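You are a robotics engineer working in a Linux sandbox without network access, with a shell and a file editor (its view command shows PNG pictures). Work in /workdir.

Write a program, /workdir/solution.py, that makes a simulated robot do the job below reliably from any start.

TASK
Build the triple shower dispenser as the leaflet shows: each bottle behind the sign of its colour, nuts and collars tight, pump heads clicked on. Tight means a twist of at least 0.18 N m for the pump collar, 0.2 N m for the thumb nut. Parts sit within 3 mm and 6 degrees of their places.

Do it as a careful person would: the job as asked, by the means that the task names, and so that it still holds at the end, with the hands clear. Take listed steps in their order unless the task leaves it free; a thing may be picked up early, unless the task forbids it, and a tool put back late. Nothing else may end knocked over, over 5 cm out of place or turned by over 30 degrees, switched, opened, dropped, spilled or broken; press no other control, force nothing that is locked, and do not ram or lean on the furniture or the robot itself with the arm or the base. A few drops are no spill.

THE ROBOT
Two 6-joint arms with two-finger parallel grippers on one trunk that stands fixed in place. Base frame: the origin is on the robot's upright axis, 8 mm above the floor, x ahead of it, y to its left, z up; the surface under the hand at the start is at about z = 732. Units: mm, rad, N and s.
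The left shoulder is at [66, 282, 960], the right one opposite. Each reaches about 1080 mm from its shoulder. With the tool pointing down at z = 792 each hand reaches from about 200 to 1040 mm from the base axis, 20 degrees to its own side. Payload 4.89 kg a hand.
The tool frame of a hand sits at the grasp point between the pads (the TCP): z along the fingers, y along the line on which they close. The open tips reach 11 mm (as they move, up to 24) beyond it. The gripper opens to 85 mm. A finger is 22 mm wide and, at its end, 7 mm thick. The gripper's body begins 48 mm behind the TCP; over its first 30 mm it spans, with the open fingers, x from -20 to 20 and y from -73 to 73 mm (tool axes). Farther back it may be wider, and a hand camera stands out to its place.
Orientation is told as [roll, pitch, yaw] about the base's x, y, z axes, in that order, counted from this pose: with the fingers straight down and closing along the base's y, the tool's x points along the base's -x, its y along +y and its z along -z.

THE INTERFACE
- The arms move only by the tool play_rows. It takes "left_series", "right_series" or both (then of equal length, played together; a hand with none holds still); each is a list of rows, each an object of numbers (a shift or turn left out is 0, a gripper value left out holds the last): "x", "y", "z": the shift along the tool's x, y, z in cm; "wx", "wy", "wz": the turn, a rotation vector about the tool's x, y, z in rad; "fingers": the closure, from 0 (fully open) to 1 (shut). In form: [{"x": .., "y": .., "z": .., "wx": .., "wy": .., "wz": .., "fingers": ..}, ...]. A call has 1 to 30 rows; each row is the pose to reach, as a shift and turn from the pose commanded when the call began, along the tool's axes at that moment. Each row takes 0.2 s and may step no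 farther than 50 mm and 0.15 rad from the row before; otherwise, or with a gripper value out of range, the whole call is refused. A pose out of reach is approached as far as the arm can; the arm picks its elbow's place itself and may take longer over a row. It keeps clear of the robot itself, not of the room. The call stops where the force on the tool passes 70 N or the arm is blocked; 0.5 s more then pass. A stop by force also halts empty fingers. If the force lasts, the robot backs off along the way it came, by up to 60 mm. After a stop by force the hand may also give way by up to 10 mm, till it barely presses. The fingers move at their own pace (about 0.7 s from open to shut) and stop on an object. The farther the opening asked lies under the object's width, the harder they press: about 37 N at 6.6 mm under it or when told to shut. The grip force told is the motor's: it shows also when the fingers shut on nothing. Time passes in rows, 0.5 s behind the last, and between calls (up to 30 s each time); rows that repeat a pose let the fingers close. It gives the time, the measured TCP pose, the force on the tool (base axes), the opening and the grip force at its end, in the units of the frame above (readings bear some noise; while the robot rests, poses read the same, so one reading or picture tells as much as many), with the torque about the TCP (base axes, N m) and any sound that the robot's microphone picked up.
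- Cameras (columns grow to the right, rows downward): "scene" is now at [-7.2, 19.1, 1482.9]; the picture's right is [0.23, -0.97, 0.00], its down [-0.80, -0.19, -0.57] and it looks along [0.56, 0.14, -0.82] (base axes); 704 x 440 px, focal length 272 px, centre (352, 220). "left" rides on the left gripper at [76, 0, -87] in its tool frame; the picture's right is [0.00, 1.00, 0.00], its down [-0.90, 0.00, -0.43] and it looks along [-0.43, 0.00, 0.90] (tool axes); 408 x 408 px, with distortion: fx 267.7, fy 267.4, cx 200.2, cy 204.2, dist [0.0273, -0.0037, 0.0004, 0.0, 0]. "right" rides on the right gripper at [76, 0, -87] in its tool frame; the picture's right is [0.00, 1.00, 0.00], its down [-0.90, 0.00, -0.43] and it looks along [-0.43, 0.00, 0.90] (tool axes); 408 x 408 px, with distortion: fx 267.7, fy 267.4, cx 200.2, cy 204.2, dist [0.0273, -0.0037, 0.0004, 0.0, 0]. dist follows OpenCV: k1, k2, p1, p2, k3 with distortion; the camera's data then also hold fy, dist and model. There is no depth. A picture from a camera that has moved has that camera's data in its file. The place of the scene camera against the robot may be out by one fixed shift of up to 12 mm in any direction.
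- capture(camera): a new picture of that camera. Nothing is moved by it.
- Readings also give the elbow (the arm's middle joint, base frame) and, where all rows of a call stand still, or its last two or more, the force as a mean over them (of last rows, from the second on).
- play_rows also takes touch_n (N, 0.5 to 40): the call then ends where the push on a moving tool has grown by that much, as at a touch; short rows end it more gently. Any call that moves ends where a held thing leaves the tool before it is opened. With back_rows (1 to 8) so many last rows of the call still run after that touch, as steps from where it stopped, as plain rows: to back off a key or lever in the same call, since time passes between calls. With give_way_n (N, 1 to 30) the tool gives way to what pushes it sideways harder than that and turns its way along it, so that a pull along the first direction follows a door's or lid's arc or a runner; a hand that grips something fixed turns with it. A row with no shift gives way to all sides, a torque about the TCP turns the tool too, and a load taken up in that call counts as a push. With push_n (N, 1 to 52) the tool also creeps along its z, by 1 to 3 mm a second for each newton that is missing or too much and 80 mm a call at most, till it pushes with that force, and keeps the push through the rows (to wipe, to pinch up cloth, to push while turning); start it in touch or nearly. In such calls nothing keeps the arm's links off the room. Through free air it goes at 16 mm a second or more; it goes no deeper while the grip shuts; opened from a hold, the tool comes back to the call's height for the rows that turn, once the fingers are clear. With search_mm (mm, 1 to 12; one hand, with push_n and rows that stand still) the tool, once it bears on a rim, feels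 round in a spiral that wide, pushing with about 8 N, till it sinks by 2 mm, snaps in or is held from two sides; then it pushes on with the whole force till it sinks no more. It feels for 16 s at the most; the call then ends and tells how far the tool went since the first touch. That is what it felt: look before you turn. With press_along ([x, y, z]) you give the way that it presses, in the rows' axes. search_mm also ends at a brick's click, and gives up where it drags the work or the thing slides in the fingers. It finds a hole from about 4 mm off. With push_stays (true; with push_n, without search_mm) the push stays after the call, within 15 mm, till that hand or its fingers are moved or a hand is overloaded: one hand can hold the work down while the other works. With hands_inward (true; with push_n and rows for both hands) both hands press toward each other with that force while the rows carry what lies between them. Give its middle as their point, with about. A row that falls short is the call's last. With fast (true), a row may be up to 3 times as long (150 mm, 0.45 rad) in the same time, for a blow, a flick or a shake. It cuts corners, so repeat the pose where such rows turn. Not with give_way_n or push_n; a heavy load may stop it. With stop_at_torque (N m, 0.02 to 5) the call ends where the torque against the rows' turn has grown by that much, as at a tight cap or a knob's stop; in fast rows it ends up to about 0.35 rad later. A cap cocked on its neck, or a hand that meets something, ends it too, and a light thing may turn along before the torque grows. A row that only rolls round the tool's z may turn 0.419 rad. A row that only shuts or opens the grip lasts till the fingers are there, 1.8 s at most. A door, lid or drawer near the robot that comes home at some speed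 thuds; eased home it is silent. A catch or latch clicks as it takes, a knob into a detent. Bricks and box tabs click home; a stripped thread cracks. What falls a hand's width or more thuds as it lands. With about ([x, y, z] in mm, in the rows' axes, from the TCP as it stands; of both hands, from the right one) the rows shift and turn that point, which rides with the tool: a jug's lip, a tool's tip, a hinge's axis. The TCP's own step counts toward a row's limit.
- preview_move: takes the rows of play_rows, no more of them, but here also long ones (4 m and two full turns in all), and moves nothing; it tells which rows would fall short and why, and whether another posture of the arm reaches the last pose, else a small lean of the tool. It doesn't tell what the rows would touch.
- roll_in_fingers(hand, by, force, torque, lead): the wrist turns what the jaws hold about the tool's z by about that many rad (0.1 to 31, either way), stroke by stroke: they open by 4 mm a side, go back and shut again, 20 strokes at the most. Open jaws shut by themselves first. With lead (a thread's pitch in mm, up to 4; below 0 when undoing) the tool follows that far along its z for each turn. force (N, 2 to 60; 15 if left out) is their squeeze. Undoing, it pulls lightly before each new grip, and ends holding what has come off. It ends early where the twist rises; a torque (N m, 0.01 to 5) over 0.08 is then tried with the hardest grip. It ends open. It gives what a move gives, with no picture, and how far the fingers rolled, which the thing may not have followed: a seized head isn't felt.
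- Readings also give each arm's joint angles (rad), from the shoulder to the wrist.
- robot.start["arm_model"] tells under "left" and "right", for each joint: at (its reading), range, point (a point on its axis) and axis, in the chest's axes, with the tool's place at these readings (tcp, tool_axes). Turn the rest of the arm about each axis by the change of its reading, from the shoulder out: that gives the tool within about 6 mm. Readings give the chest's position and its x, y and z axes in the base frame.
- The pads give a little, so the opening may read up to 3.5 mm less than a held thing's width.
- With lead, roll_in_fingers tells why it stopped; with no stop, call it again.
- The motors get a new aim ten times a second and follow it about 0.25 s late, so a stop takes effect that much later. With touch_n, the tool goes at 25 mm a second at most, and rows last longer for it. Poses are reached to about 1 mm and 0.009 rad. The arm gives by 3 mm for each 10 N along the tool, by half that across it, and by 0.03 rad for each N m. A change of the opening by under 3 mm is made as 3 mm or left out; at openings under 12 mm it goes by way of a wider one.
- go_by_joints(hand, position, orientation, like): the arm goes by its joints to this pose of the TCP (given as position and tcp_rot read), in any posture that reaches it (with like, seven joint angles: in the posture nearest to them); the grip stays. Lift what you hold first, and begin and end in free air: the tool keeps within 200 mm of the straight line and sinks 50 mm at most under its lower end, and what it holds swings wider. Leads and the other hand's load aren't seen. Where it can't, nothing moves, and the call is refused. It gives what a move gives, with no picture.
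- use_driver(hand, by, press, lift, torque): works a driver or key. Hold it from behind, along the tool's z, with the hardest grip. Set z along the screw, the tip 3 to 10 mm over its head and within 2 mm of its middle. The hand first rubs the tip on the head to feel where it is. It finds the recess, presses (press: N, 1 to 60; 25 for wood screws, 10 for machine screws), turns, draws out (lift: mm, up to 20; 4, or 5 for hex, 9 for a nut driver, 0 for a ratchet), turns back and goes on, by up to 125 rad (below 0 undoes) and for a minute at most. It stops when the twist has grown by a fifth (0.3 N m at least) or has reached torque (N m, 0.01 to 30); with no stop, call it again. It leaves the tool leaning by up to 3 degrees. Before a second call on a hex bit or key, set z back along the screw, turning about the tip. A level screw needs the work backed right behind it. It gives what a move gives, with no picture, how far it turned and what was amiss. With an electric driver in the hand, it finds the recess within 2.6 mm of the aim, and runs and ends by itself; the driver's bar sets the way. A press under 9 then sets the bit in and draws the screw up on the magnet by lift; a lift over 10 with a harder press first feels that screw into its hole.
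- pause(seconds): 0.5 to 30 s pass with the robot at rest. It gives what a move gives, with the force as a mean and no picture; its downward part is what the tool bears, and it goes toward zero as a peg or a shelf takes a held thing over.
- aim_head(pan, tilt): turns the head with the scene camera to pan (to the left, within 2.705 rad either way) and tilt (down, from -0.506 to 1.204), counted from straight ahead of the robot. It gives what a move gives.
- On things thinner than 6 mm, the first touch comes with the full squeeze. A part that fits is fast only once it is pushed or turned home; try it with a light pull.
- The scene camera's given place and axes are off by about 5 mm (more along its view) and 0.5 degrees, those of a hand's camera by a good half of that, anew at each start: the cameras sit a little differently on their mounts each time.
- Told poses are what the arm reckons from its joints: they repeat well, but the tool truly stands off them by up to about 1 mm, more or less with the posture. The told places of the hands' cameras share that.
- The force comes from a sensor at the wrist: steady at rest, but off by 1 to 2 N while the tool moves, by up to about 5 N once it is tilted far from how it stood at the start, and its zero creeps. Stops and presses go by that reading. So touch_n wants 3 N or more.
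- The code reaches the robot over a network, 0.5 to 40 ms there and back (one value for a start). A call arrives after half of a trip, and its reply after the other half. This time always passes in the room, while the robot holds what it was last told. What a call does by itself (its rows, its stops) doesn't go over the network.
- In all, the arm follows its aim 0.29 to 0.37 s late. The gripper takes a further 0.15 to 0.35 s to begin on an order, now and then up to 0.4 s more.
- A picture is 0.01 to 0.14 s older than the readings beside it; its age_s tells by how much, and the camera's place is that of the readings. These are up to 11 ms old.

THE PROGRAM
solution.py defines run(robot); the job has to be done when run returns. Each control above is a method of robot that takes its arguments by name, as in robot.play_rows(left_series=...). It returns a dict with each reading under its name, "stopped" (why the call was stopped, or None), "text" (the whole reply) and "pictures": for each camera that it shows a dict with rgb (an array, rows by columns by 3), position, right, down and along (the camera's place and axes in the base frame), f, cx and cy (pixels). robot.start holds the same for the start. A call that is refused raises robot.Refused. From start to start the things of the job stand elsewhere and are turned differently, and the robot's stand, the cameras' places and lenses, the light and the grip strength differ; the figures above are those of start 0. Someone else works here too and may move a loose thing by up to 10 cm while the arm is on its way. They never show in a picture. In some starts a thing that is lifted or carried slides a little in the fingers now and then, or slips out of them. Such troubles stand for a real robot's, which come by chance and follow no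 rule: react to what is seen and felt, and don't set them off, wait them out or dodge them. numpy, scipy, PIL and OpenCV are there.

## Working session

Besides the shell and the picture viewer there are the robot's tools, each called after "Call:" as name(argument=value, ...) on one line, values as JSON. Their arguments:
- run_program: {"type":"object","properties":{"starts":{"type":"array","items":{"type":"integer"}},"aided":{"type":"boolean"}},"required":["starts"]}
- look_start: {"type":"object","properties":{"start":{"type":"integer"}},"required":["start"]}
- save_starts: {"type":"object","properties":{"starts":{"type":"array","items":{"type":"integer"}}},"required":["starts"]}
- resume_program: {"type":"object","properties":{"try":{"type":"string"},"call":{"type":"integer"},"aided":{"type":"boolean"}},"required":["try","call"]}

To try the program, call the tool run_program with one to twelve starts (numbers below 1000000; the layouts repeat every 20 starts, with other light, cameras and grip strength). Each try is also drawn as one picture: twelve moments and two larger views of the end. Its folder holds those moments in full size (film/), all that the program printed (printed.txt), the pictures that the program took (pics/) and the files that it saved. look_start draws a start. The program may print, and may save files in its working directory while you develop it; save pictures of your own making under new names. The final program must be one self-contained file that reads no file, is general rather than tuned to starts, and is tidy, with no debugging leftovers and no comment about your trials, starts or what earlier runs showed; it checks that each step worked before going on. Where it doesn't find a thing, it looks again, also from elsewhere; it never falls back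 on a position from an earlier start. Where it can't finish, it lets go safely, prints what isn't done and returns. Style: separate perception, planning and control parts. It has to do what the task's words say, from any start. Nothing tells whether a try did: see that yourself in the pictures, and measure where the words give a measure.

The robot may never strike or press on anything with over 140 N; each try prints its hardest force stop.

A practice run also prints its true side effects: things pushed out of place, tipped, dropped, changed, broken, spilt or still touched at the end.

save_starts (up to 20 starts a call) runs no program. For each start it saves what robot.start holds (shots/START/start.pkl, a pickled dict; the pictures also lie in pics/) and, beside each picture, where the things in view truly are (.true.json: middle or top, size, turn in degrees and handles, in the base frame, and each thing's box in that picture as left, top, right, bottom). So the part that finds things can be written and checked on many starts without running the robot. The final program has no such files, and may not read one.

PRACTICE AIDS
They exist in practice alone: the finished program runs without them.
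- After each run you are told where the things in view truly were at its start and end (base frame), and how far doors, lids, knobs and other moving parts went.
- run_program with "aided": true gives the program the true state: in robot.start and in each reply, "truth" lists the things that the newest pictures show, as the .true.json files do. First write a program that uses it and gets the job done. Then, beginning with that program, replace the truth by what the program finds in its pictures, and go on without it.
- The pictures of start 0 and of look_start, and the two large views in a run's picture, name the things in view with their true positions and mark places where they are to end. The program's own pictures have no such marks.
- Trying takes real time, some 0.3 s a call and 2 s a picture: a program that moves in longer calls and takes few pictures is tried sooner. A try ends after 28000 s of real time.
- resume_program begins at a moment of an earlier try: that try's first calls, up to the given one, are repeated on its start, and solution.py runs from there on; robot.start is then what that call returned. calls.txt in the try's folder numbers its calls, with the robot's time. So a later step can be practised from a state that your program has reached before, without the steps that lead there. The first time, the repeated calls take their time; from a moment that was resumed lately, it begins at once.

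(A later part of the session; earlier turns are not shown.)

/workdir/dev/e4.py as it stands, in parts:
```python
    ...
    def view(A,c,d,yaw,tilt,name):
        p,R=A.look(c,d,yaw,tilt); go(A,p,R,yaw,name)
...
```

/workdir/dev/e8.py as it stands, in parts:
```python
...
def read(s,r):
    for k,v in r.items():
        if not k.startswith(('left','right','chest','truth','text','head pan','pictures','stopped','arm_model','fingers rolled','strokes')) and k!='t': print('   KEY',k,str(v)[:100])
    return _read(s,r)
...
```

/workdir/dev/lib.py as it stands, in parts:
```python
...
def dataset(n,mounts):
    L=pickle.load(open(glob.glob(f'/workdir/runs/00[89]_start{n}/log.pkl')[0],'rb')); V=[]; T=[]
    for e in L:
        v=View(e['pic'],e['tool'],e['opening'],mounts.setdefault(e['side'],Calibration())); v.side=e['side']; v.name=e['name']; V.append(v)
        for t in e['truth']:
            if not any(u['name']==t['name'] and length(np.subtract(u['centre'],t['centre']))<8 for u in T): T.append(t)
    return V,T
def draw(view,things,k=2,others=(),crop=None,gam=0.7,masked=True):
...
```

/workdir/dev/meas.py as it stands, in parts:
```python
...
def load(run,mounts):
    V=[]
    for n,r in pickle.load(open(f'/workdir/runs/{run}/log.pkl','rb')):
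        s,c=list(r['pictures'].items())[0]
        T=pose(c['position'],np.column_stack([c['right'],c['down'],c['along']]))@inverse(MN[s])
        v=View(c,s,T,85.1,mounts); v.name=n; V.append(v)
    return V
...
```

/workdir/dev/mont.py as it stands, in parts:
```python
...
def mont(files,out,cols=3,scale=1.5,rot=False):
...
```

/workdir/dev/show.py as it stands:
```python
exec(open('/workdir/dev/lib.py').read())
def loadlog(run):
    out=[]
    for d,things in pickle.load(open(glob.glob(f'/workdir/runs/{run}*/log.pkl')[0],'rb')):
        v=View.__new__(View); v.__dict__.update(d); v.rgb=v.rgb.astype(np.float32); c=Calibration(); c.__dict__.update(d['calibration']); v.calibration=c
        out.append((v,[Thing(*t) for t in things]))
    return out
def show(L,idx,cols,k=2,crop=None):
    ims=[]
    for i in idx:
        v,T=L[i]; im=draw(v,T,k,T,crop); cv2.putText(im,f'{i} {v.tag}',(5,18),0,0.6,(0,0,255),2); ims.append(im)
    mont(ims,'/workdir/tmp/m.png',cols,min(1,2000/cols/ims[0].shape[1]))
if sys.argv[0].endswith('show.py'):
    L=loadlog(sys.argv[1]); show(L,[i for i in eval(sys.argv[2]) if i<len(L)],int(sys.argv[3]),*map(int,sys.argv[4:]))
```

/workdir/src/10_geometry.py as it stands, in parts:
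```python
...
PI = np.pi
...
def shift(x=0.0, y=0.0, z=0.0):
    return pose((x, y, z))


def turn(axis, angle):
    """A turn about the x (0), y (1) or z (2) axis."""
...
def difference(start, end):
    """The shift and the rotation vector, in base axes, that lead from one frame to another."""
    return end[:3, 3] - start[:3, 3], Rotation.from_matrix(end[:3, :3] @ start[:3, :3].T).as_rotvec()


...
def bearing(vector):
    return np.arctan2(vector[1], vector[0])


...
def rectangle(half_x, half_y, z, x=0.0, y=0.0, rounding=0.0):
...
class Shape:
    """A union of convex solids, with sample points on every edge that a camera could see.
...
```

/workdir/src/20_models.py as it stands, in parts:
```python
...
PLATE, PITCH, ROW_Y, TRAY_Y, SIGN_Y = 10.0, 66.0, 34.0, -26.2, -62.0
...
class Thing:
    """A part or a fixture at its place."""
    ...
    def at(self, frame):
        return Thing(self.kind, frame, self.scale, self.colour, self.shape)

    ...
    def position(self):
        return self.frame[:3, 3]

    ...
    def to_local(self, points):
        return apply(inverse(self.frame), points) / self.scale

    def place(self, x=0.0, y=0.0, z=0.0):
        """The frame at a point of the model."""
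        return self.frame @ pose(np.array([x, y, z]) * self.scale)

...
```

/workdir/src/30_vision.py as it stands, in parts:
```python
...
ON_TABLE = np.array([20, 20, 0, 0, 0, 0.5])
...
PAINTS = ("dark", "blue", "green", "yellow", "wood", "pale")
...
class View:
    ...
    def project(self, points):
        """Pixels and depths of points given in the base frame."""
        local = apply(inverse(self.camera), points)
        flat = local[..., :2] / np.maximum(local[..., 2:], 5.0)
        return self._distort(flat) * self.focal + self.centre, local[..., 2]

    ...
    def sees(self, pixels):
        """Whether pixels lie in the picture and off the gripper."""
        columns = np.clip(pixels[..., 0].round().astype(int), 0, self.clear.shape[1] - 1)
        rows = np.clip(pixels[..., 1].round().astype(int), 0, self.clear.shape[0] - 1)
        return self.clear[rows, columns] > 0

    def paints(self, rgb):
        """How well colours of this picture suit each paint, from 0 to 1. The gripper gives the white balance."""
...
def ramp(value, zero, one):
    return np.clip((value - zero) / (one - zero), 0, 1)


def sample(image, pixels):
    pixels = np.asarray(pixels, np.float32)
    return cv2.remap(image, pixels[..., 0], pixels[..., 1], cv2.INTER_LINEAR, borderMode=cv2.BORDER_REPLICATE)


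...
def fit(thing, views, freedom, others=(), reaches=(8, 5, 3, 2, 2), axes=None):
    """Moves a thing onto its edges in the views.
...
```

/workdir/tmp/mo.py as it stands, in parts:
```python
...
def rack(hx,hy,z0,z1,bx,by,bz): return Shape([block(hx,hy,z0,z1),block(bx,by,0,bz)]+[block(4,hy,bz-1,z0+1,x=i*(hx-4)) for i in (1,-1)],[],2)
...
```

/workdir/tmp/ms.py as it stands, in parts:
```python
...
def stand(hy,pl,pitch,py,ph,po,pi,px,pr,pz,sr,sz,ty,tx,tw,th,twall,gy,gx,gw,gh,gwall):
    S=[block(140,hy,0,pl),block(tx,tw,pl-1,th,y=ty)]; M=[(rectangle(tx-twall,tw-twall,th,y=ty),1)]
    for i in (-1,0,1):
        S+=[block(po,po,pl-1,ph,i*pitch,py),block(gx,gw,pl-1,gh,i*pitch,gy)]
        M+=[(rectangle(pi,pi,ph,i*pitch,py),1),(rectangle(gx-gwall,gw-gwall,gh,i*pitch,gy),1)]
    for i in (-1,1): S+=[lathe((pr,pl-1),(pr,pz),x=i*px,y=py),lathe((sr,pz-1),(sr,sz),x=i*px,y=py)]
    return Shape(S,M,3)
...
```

View /workdir/tmp/m.png

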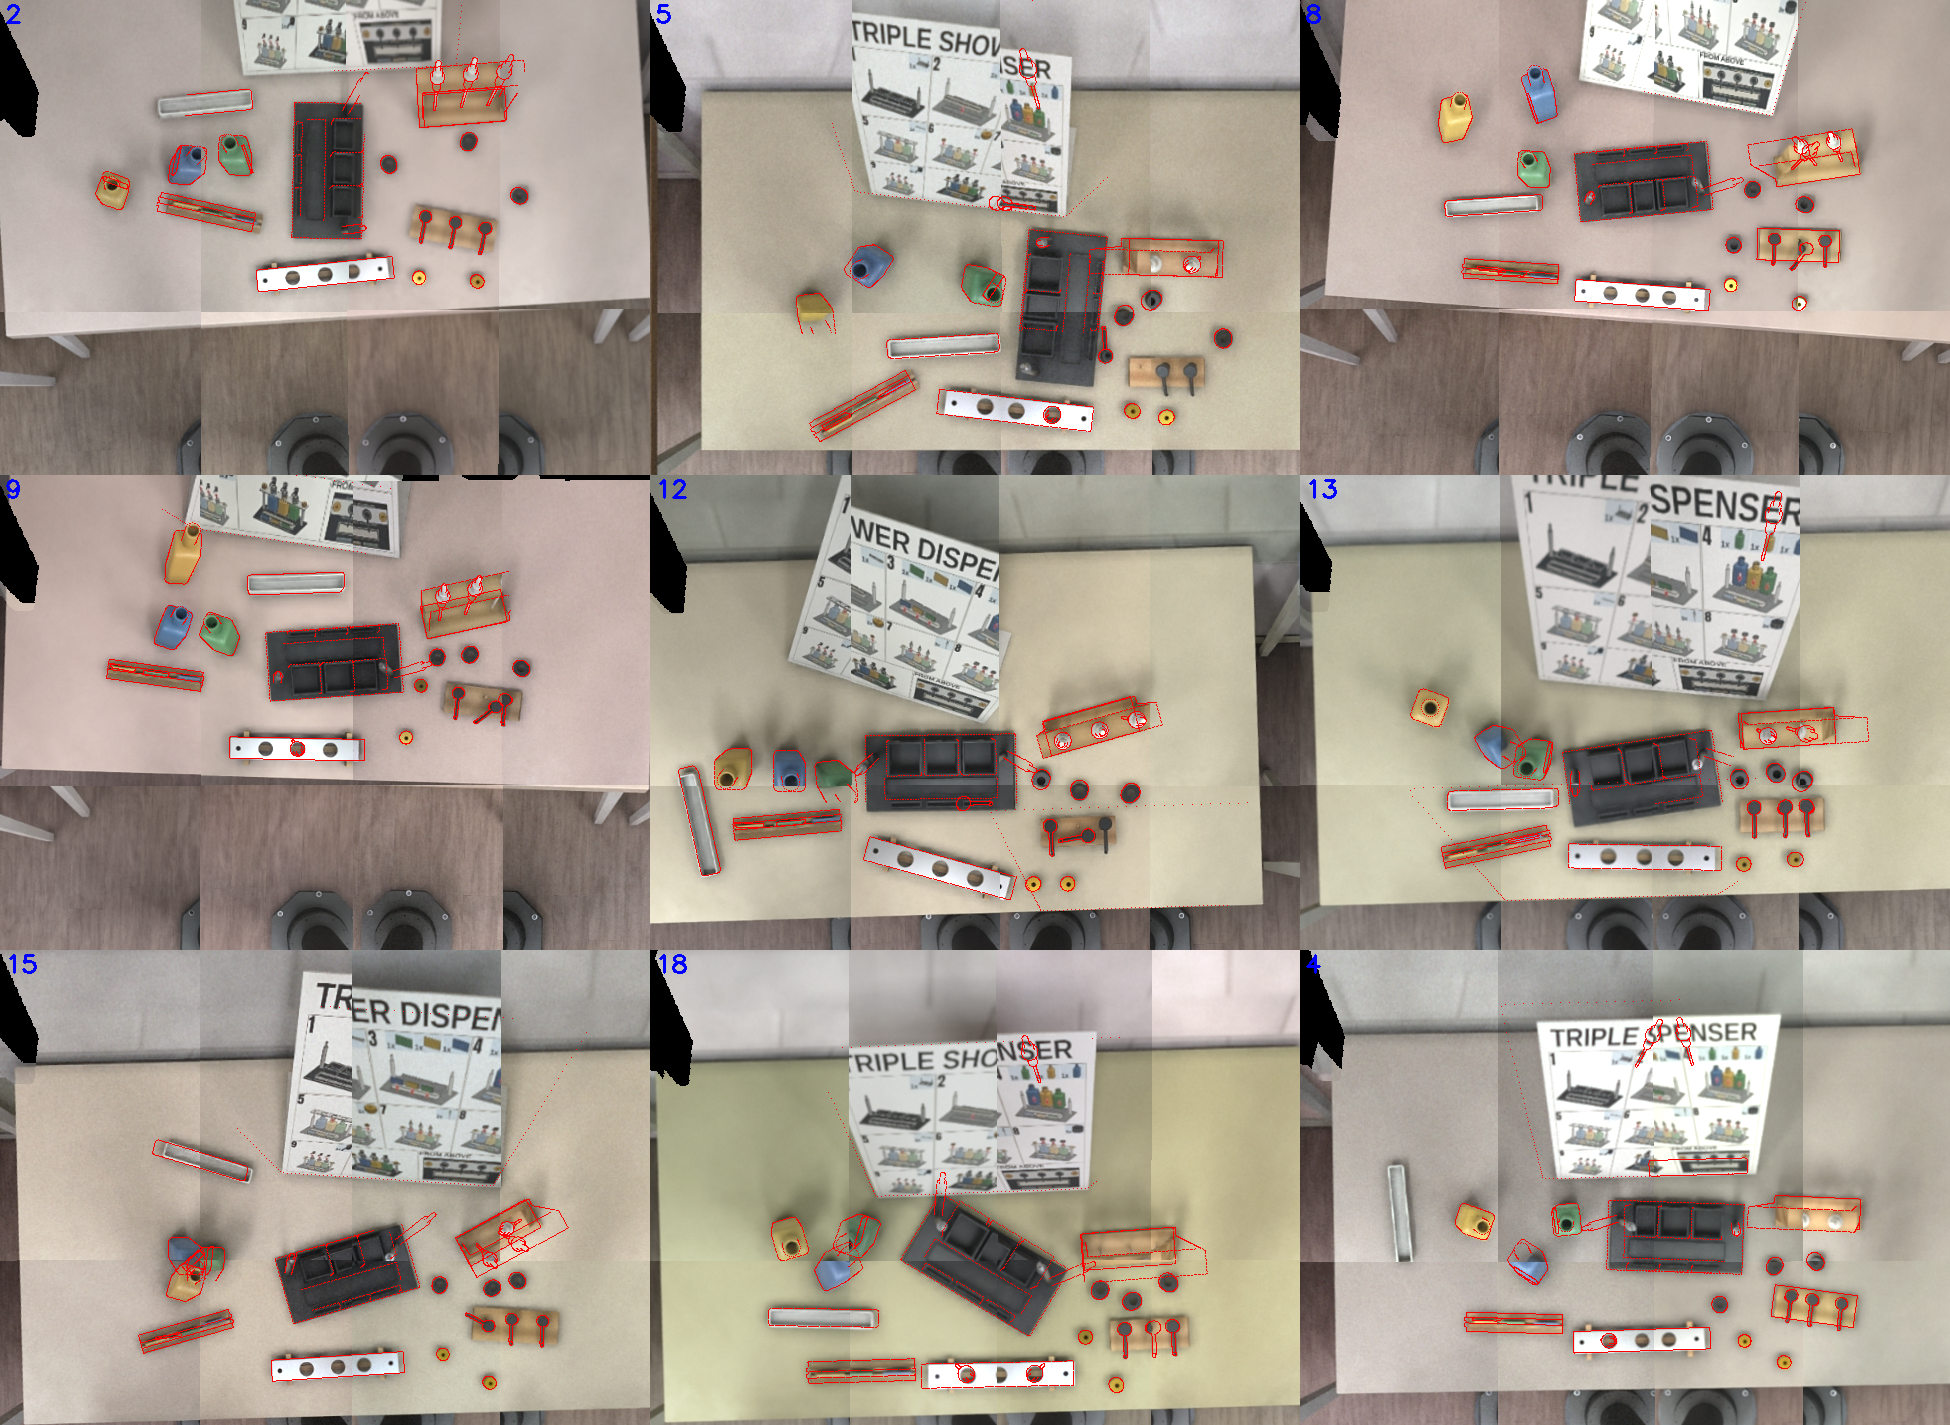

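```bash
cd /workdir && cat > tmp/a.py <<'E'
exec(open('/workdir/dev/show.py').read())
ims=[]
for run in ('011','012'):
    L=loadlog(run)
    for i,(v,T) in enumerate(L):
        if T[0].kind=='sign' and v.tag in('side','placed2') and run=='011':
            ims.append(draw(v,[T[0].at(T[0].frame)],4,[],45))
    if run=='012':
        st=L[-1][1][-1]
        for i,(v,T) in enumerate(L):
            s=Thing('sign',st.place(0,SIGN_Y,10),st.scale); e=s.to_local(v.eye)
            if v.tag=='placed2' and abs(e[1])>80 and v.sees(v.project(s.pivot)[0]): ims.append(draw(v,[s],4,[],45))
print(len(ims)); mont(ims[:10],'tmp/m.png',5,1)
C=pickle.load(open('tmp/cal.pkl','rb'))
for n in range(20):
    m,f,sc=C[n]; V,T=dataset(n,m)
    o=''
    for t in T:
        if t['name'] not in('square bottle','pump insert','pump collar','pump head','drip tray','locking bar','dispenser stand') and not t['name'].endswith('sign'): o+=f" | {t['name'][:9]} {np.round(t['centre'][:2])} {np.round(t['size'])} {t['yaw']:.0f}"
    if n<7: print(n,'%.3f'%sc,f[:2,3],o)
E
python3 tmp/a.py
```

```text
6
0 0.960 [545.33 126.32] 
1 0.985 [486.82  96.32] 
2 0.952 [806.7   95.35] 
3 0.938 [553.02  89.26] 
4 0.951 [577.06  -2.49] 
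5 1.074 [533.63 -72.33] 
6 0.981 [530.33  32.12] 
```

View /workdir/tmp/m.png

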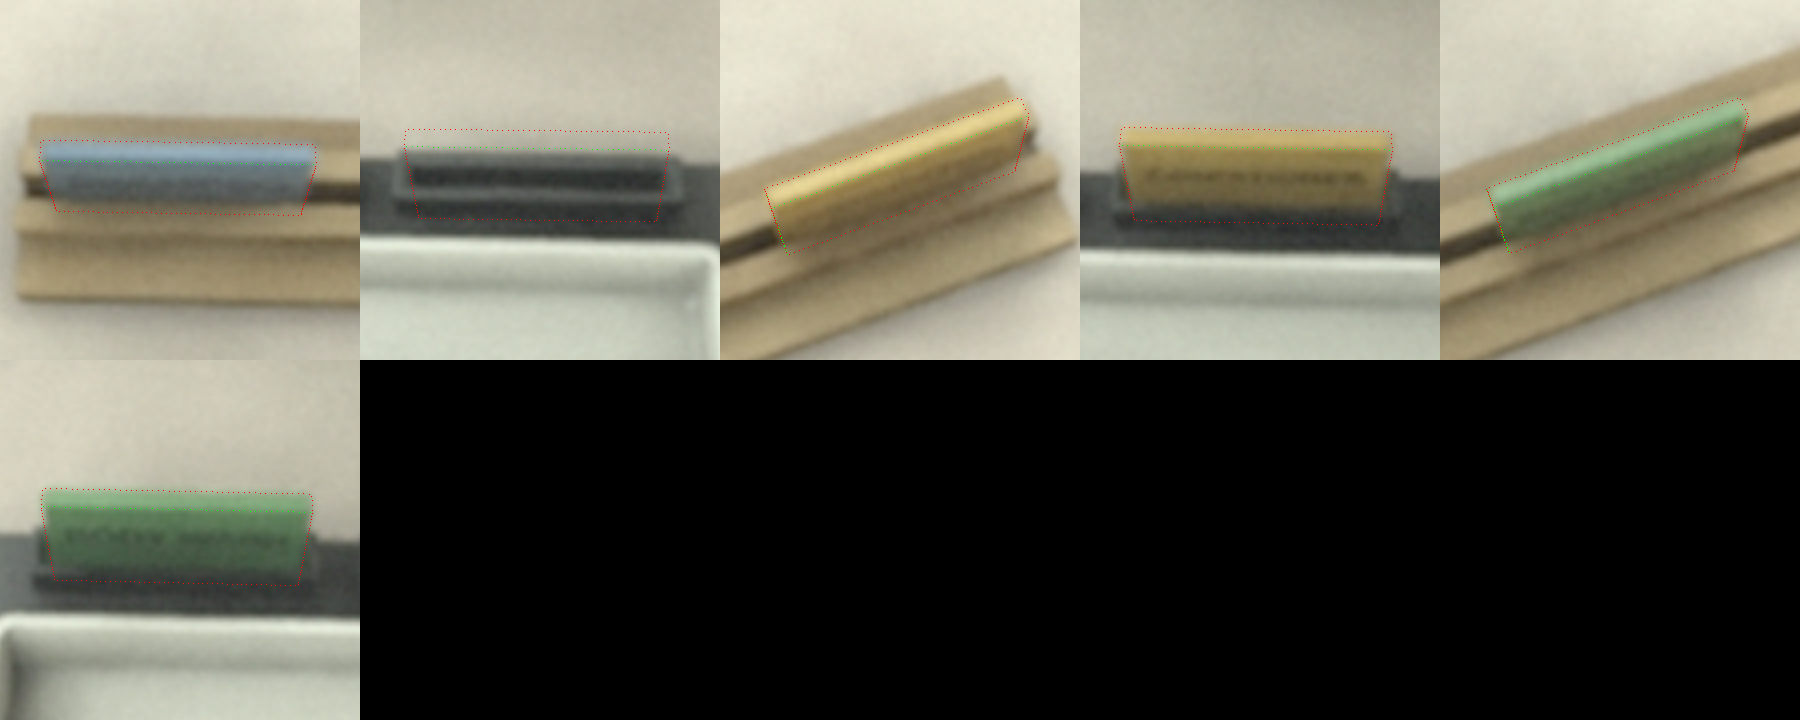

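```bash
cd /workdir && python3 dev/tdet.py 0 1 2 3 >/dev/null; cat > tmp/a.py <<'E'
exec(open('/workdir/dev/lib.py').read())
C=pickle.load(open('tmp/cal.pkl','rb')); ims=[]
def mk(p): return Shape([np.vstack([rectangle(p[0],p[3],0,y=0),rectangle(p[0],p[3],p[1],y=p[2])])],step=8.0)
for n in (0,4,5,7,11,14,17,18):
    m,f,sc=C[n]; V,T=dataset(n,m); F=[Thing(*t) for t in pickle.load(open(f'tmp/found{n}.pkl','rb'))]; t=F[1]; S=[v for v in V if v.name=='survey']
    best=[]
    for w,h,d in itertools.product((205,212,219),(262,272,282),(115,128,140)):
        u=t.at(t.frame); u.shape=mk((w,h,d,1)); best.append((fit(u,S,ON_TABLE,F[:1],(8,5,3)),(w,h,d,1),u))
    q,p,u=max(best,key=lambda b:b[0]); p=np.array(p,float)
    for st in (4,4,2,2,1):
        for i in range(3):
            for s in (-1,1):
                p2=p.copy(); p2[i]+=s*st; w=u.at(u.frame); w.shape=mk(p2); q2=fit(w,S,ON_TABLE,F[:1],(4,2))
                if q2>q: q,p,u=q2,p2,w
    print(n,'%.3f %.2f'%(sc,q),p,u.position[:2]-f[:2,3],np.degrees(bearing(u.frame[:,1])))
    ims.append(draw(S[2],[u],1))
    hold=[x for x in F if x.kind=='holder'][0]; rack=F[2]; 
    print('   signs',[ (hold.to_local(np.r_[x['centre'][:2],x['foot_top_z'][0]]).round(1).tolist(),round(x['yaw'])) for x in T if x['name'].endswith('sign')])
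    print('   ins',[ rack.to_local(np.r_[x['centre'][:2],x['foot_top_z'][0]]).round(1).tolist() for x in T if x['name'].endswith('insert')])
mont(ims,'tmp/m.png',4,1)
E
python3 tmp/a.py
```

```text
0 0.960 0.55 [205. 258. 137.   1.] [-266.85  193.7 ] -4.428904911592928
   signs [([-76.5, 0.3, 5.9], -69), ([59.7, -0.8, 5.9], -69), ([-8.6, -0.7, 5.9], -69)]
   ins [[-55.5, -0.8, 9.0], [-0.6, -0.3, 9.0], [55.5, -0.5, 9.0]]
4 0.951 0.66 [202. 258. 128.   1.] [122.05  45.04] 1.518055000283911
   signs [([-68.5, -0.1, 5.5], -91), ([67.2, 0.3, 5.5], -91), ([-1.1, -0.5, 5.5], -91)]
   ins [[54.4, 0.3, 8.7], [-0.4, 0.0, 8.7], [-56.2, 0.8, 8.7]]
5 1.074 0.65 [216. 260. 140.   1.] [209.69 205.89] -6.788302370211202
   signs [([-76.0, 1.2, 5.7], -61), ([59.8, 1.2, 5.7], -61), ([-8.1, 1.2, 5.7], -61)]
   ins [[-55.2, -0.2, 8.5], [-0.2, -0.5, 8.5], [54.7, 0.1, 8.5]]
7 0.952 0.76 [216. 274. 113.   1.] [  23.48 -712.36] -84.68172773648313
   signs [([68.9, -0.5, 6.0], -97), ([-67.6, -0.4, 6.0], -97), ([1.2, -0.4, 6.0], -97)]
   ins [[-54.7, -0.2, 9.1], [0.9, -0.2, 9.1], [55.4, -0.3, 9.1]]
11 1.023 0.85 [212. 274. 135.   1.] [153.89 -20.08] -8.328993661464628
   signs [([68.2, 0.8, 4.4], -112), ([-68.2, 0.5, 4.4], -112), ([0.3, 1.3, 4.4], -112)]
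   ins [[-54.4, -0.0, 7.4], [0.7, -0.5, 7.4], [56.6, 0.0, 7.4]]
14 0.988 0.79 [212. 261. 112.   1.] [-255.82  455.56] 174.76381173977344
   signs [([-67.6, 0.6, 5.8], -92), ([68.1, 0.8, 5.8], -92), ([0.3, 0.2, 5.8], -92)]
   ins [[-55.0, -0.4, 8.8], [0.9, 0.1, 8.8], [55.8, 0.5, 8.8]]
17 0.929 0.85 [209. 257. 135.   1.] [218.42 -17.69] -6.344324586240769
   signs [([-68.8, 0.2, 5.0], -118), ([67.0, 0.0, 5.0], -118), ([-0.4, 0.4, 5.0], -118)]
   ins [[-55.0, 0.5, 8.2], [0.5, 0.3, 8.2], [55.0, 0.4, 8.2]]
18 1.054 0.74 [206. 279. 141.   1.] [145.18   5.98] 2.2162446497808252
   signs [([-68.6, 0.4, 5.1], -89), ([68.0, 0.3, 5.1], -89), ([-0.3, 0.4, 5.1], -89)]
   ins [[-55.4, 0.3, 7.9], [-0.3, -0.0, 7.9], [54.9, -0.3, 7.9]]
```

View /workdir/tmp/m.png

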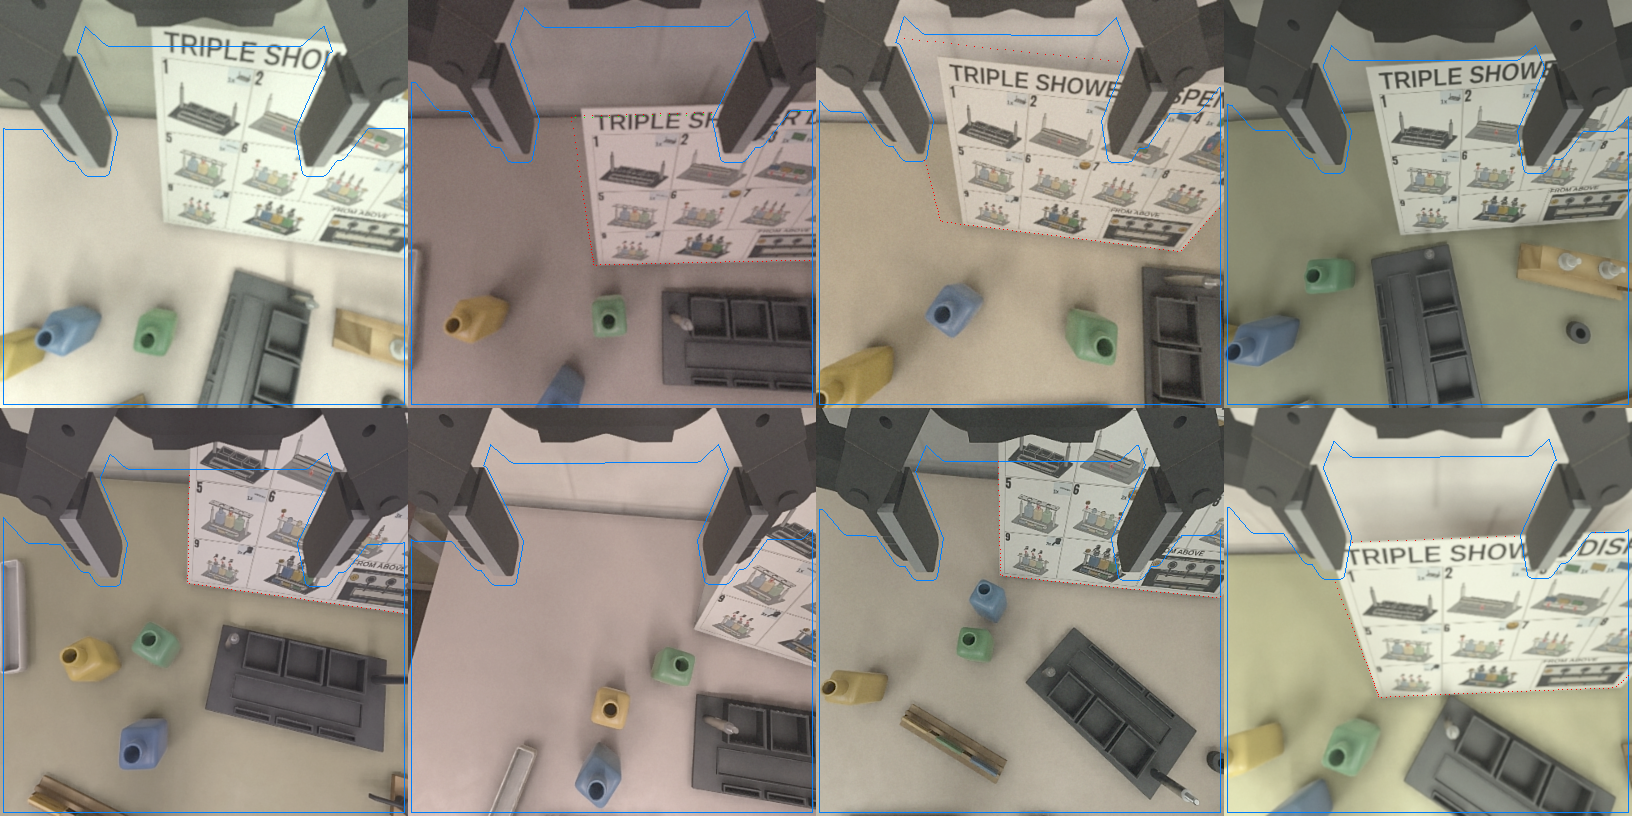

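```bash
cd /workdir && cat > tmp/a.py <<'E'
exec(open('/workdir/dev/lib.py').read())
C=pickle.load(open('tmp/cal.pkl','rb')); ims=[]
def find_leaflet(stand, views):
    def printed(view):
        light = np.log(cv2.GaussianBlur(view.rgb.mean(2), (0, 0), 0.8) + 10)
        ink = cv2.morphologyEx(light, cv2.MORPH_BLACKHAT, np.ones((9, 9), np.uint8)) > 0.1
        paper = view.paints(cv2.dilate(view.rgb, np.ones((9, 9), np.uint8)))[..., PAINTS.index("pale")]
        return ((ramp(cv2.blur(ink * paper * view.clear, (21, 21)), 0, 0.1) - 0.45) * view.clear).astype(np.float32)
    prints=[printed(v) for v in views]
    sheet=np.array([(212*a,140*b,272*b) for a in np.linspace(-1,1,16) for b in np.linspace(0,1,10)])
    def scores(G):
        x,y,yaw,scale=G.T[...,None]
        flat=(sheet[:,0]+1j*sheet[:,1])*scale*np.exp(1j*yaw)+x+1j*y
        P=np.stack([flat.real,flat.imag,stand.position[2]+sheet[:,2]*scale],-1)
        tot=0; cnt=0.3
        for v,im in zip(views,prints):
            px=v.project(P)[0]; val=sample(im,px); tot=tot+val; cnt=cnt+(val!=0)
        return (tot/cnt).mean(1)*scale[:,0]**2
    best=np.r_[stand.position[:2]+(250,0),-PI/2,0.95]; rng=np.random.default_rng(0); spread=np.array([120,220,0.3,0.05])
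    G=best+rng.normal(size=(1500,4))*spread
    for i in range(9):
        s=scores(G); G=G[np.argsort(-s)[:10]]; spread=spread*(0.6,0.6,0.65,0.8)
        G=np.vstack([G,np.repeat(G,25,0)+rng.normal(size=(250,4))*spread*0.6])
    x,y,yaw,scale=G[0]
    t=Thing('leaflet',shift(x,y,stand.position[2])@turn(2,yaw),scale)
    R=[]
    for k in np.arange(0.92,1.13,0.02):
        u=Thing('leaflet',t.frame,scale*k); R.append((fit(u,views,ON_TABLE,[stand],(10,8,5,3)),u))
    q,u=max(R,key=lambda r:r[0])
    print('%.2f %.2f'%(s.max(),q),'%.2f %.2f'%(scale,u.scale),u.position-t.position,np.degrees(difference(t.frame,u.frame)[1][2]).round(1),end=' ')
    return t,u,prints
for n in range(20):
    m,f,sc=C[n]; V,T=dataset(n,m); S=[v for v in V if v.name=='survey']; t0=time.time(); print(n,end=' ')
    t,u,P=find_leaflet(Thing('stand',f,sc),S); print('%.1fs'%(time.time()-t0))
    k=2 if u.position[1]>50 else 6
    ims.append(draw(S[k],[u],1)[:300])
mont(ims,'tmp/m.png',5,0.95)
E
python3 tmp/a.py
```

```text
0 0.35 0.65 0.99 0.97 [ 0.6  -6.06  0.  ] 0.7 0.5s
1 0.39 0.62 1.02 0.98 [6.97 3.19 0.  ] -0.1 0.5s
2 0.17 0.94 0.99 0.93 [19.35 11.85  0.  ] -2.5 0.5s
3 0.39 0.56 1.02 1.10 [12.61  3.15  0.  ] -2.5 0.6s
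4 0.34 0.65 0.96 0.88 [ 0.79 -4.8   0.  ] 0.6 0.6s
5 0.33 0.72 0.94 0.92 [ 4.66 -9.39  0.  ] 0.5 0.5s
6 0.41 0.60 1.02 0.95 [0.67 0.32 0.  ] 0.9 0.6s
7 0.31 0.69 0.93 0.93 [ 2.6  -8.15  0.  ] 1.2 0.5s
8 0.21 0.69 0.93 0.93 [ 16.09 -13.32   0.  ] -1.2 0.5s
9 0.21 0.29 1.09 1.04 [ 2.9  -2.03  0.  ] 0.2 0.5s
10 0.35 0.67 0.99 0.93 [8.2 3.5 0. ] 0.8 0.5s
11 0.30 0.84 0.98 0.98 [ 4.71 -0.55  0.  ] 2.6 0.5s
12 0.35 0.58 0.94 0.94 [-1.76 -1.67  0.  ] 1.0 0.6s
13 0.40 0.61 1.05 0.97 [ 2.54 -1.55  0.  ] 1.0 0.6s
14 0.40 0.50 1.02 1.10 [9.41 1.31 0.  ] -0.4 0.5s
15 0.42 0.55 1.06 0.98 [ 6.23 -0.53  0.  ] 0.4 0.6s
16 0.28 0.83 0.93 0.93 [  8.1  -11.83   0.  ] 0.6 0.5s
17 0.29 0.62 0.94 0.96 [ 9.65 -1.83  0.  ] -4.0 0.5s
18 0.38 0.55 1.02 0.94 [ 1.31 -3.49  0.  ] 0.4 0.6s
19 0.36 0.74 1.00 0.96 [ 0.57 -0.36  0.  ] 1.2 0.5s
```

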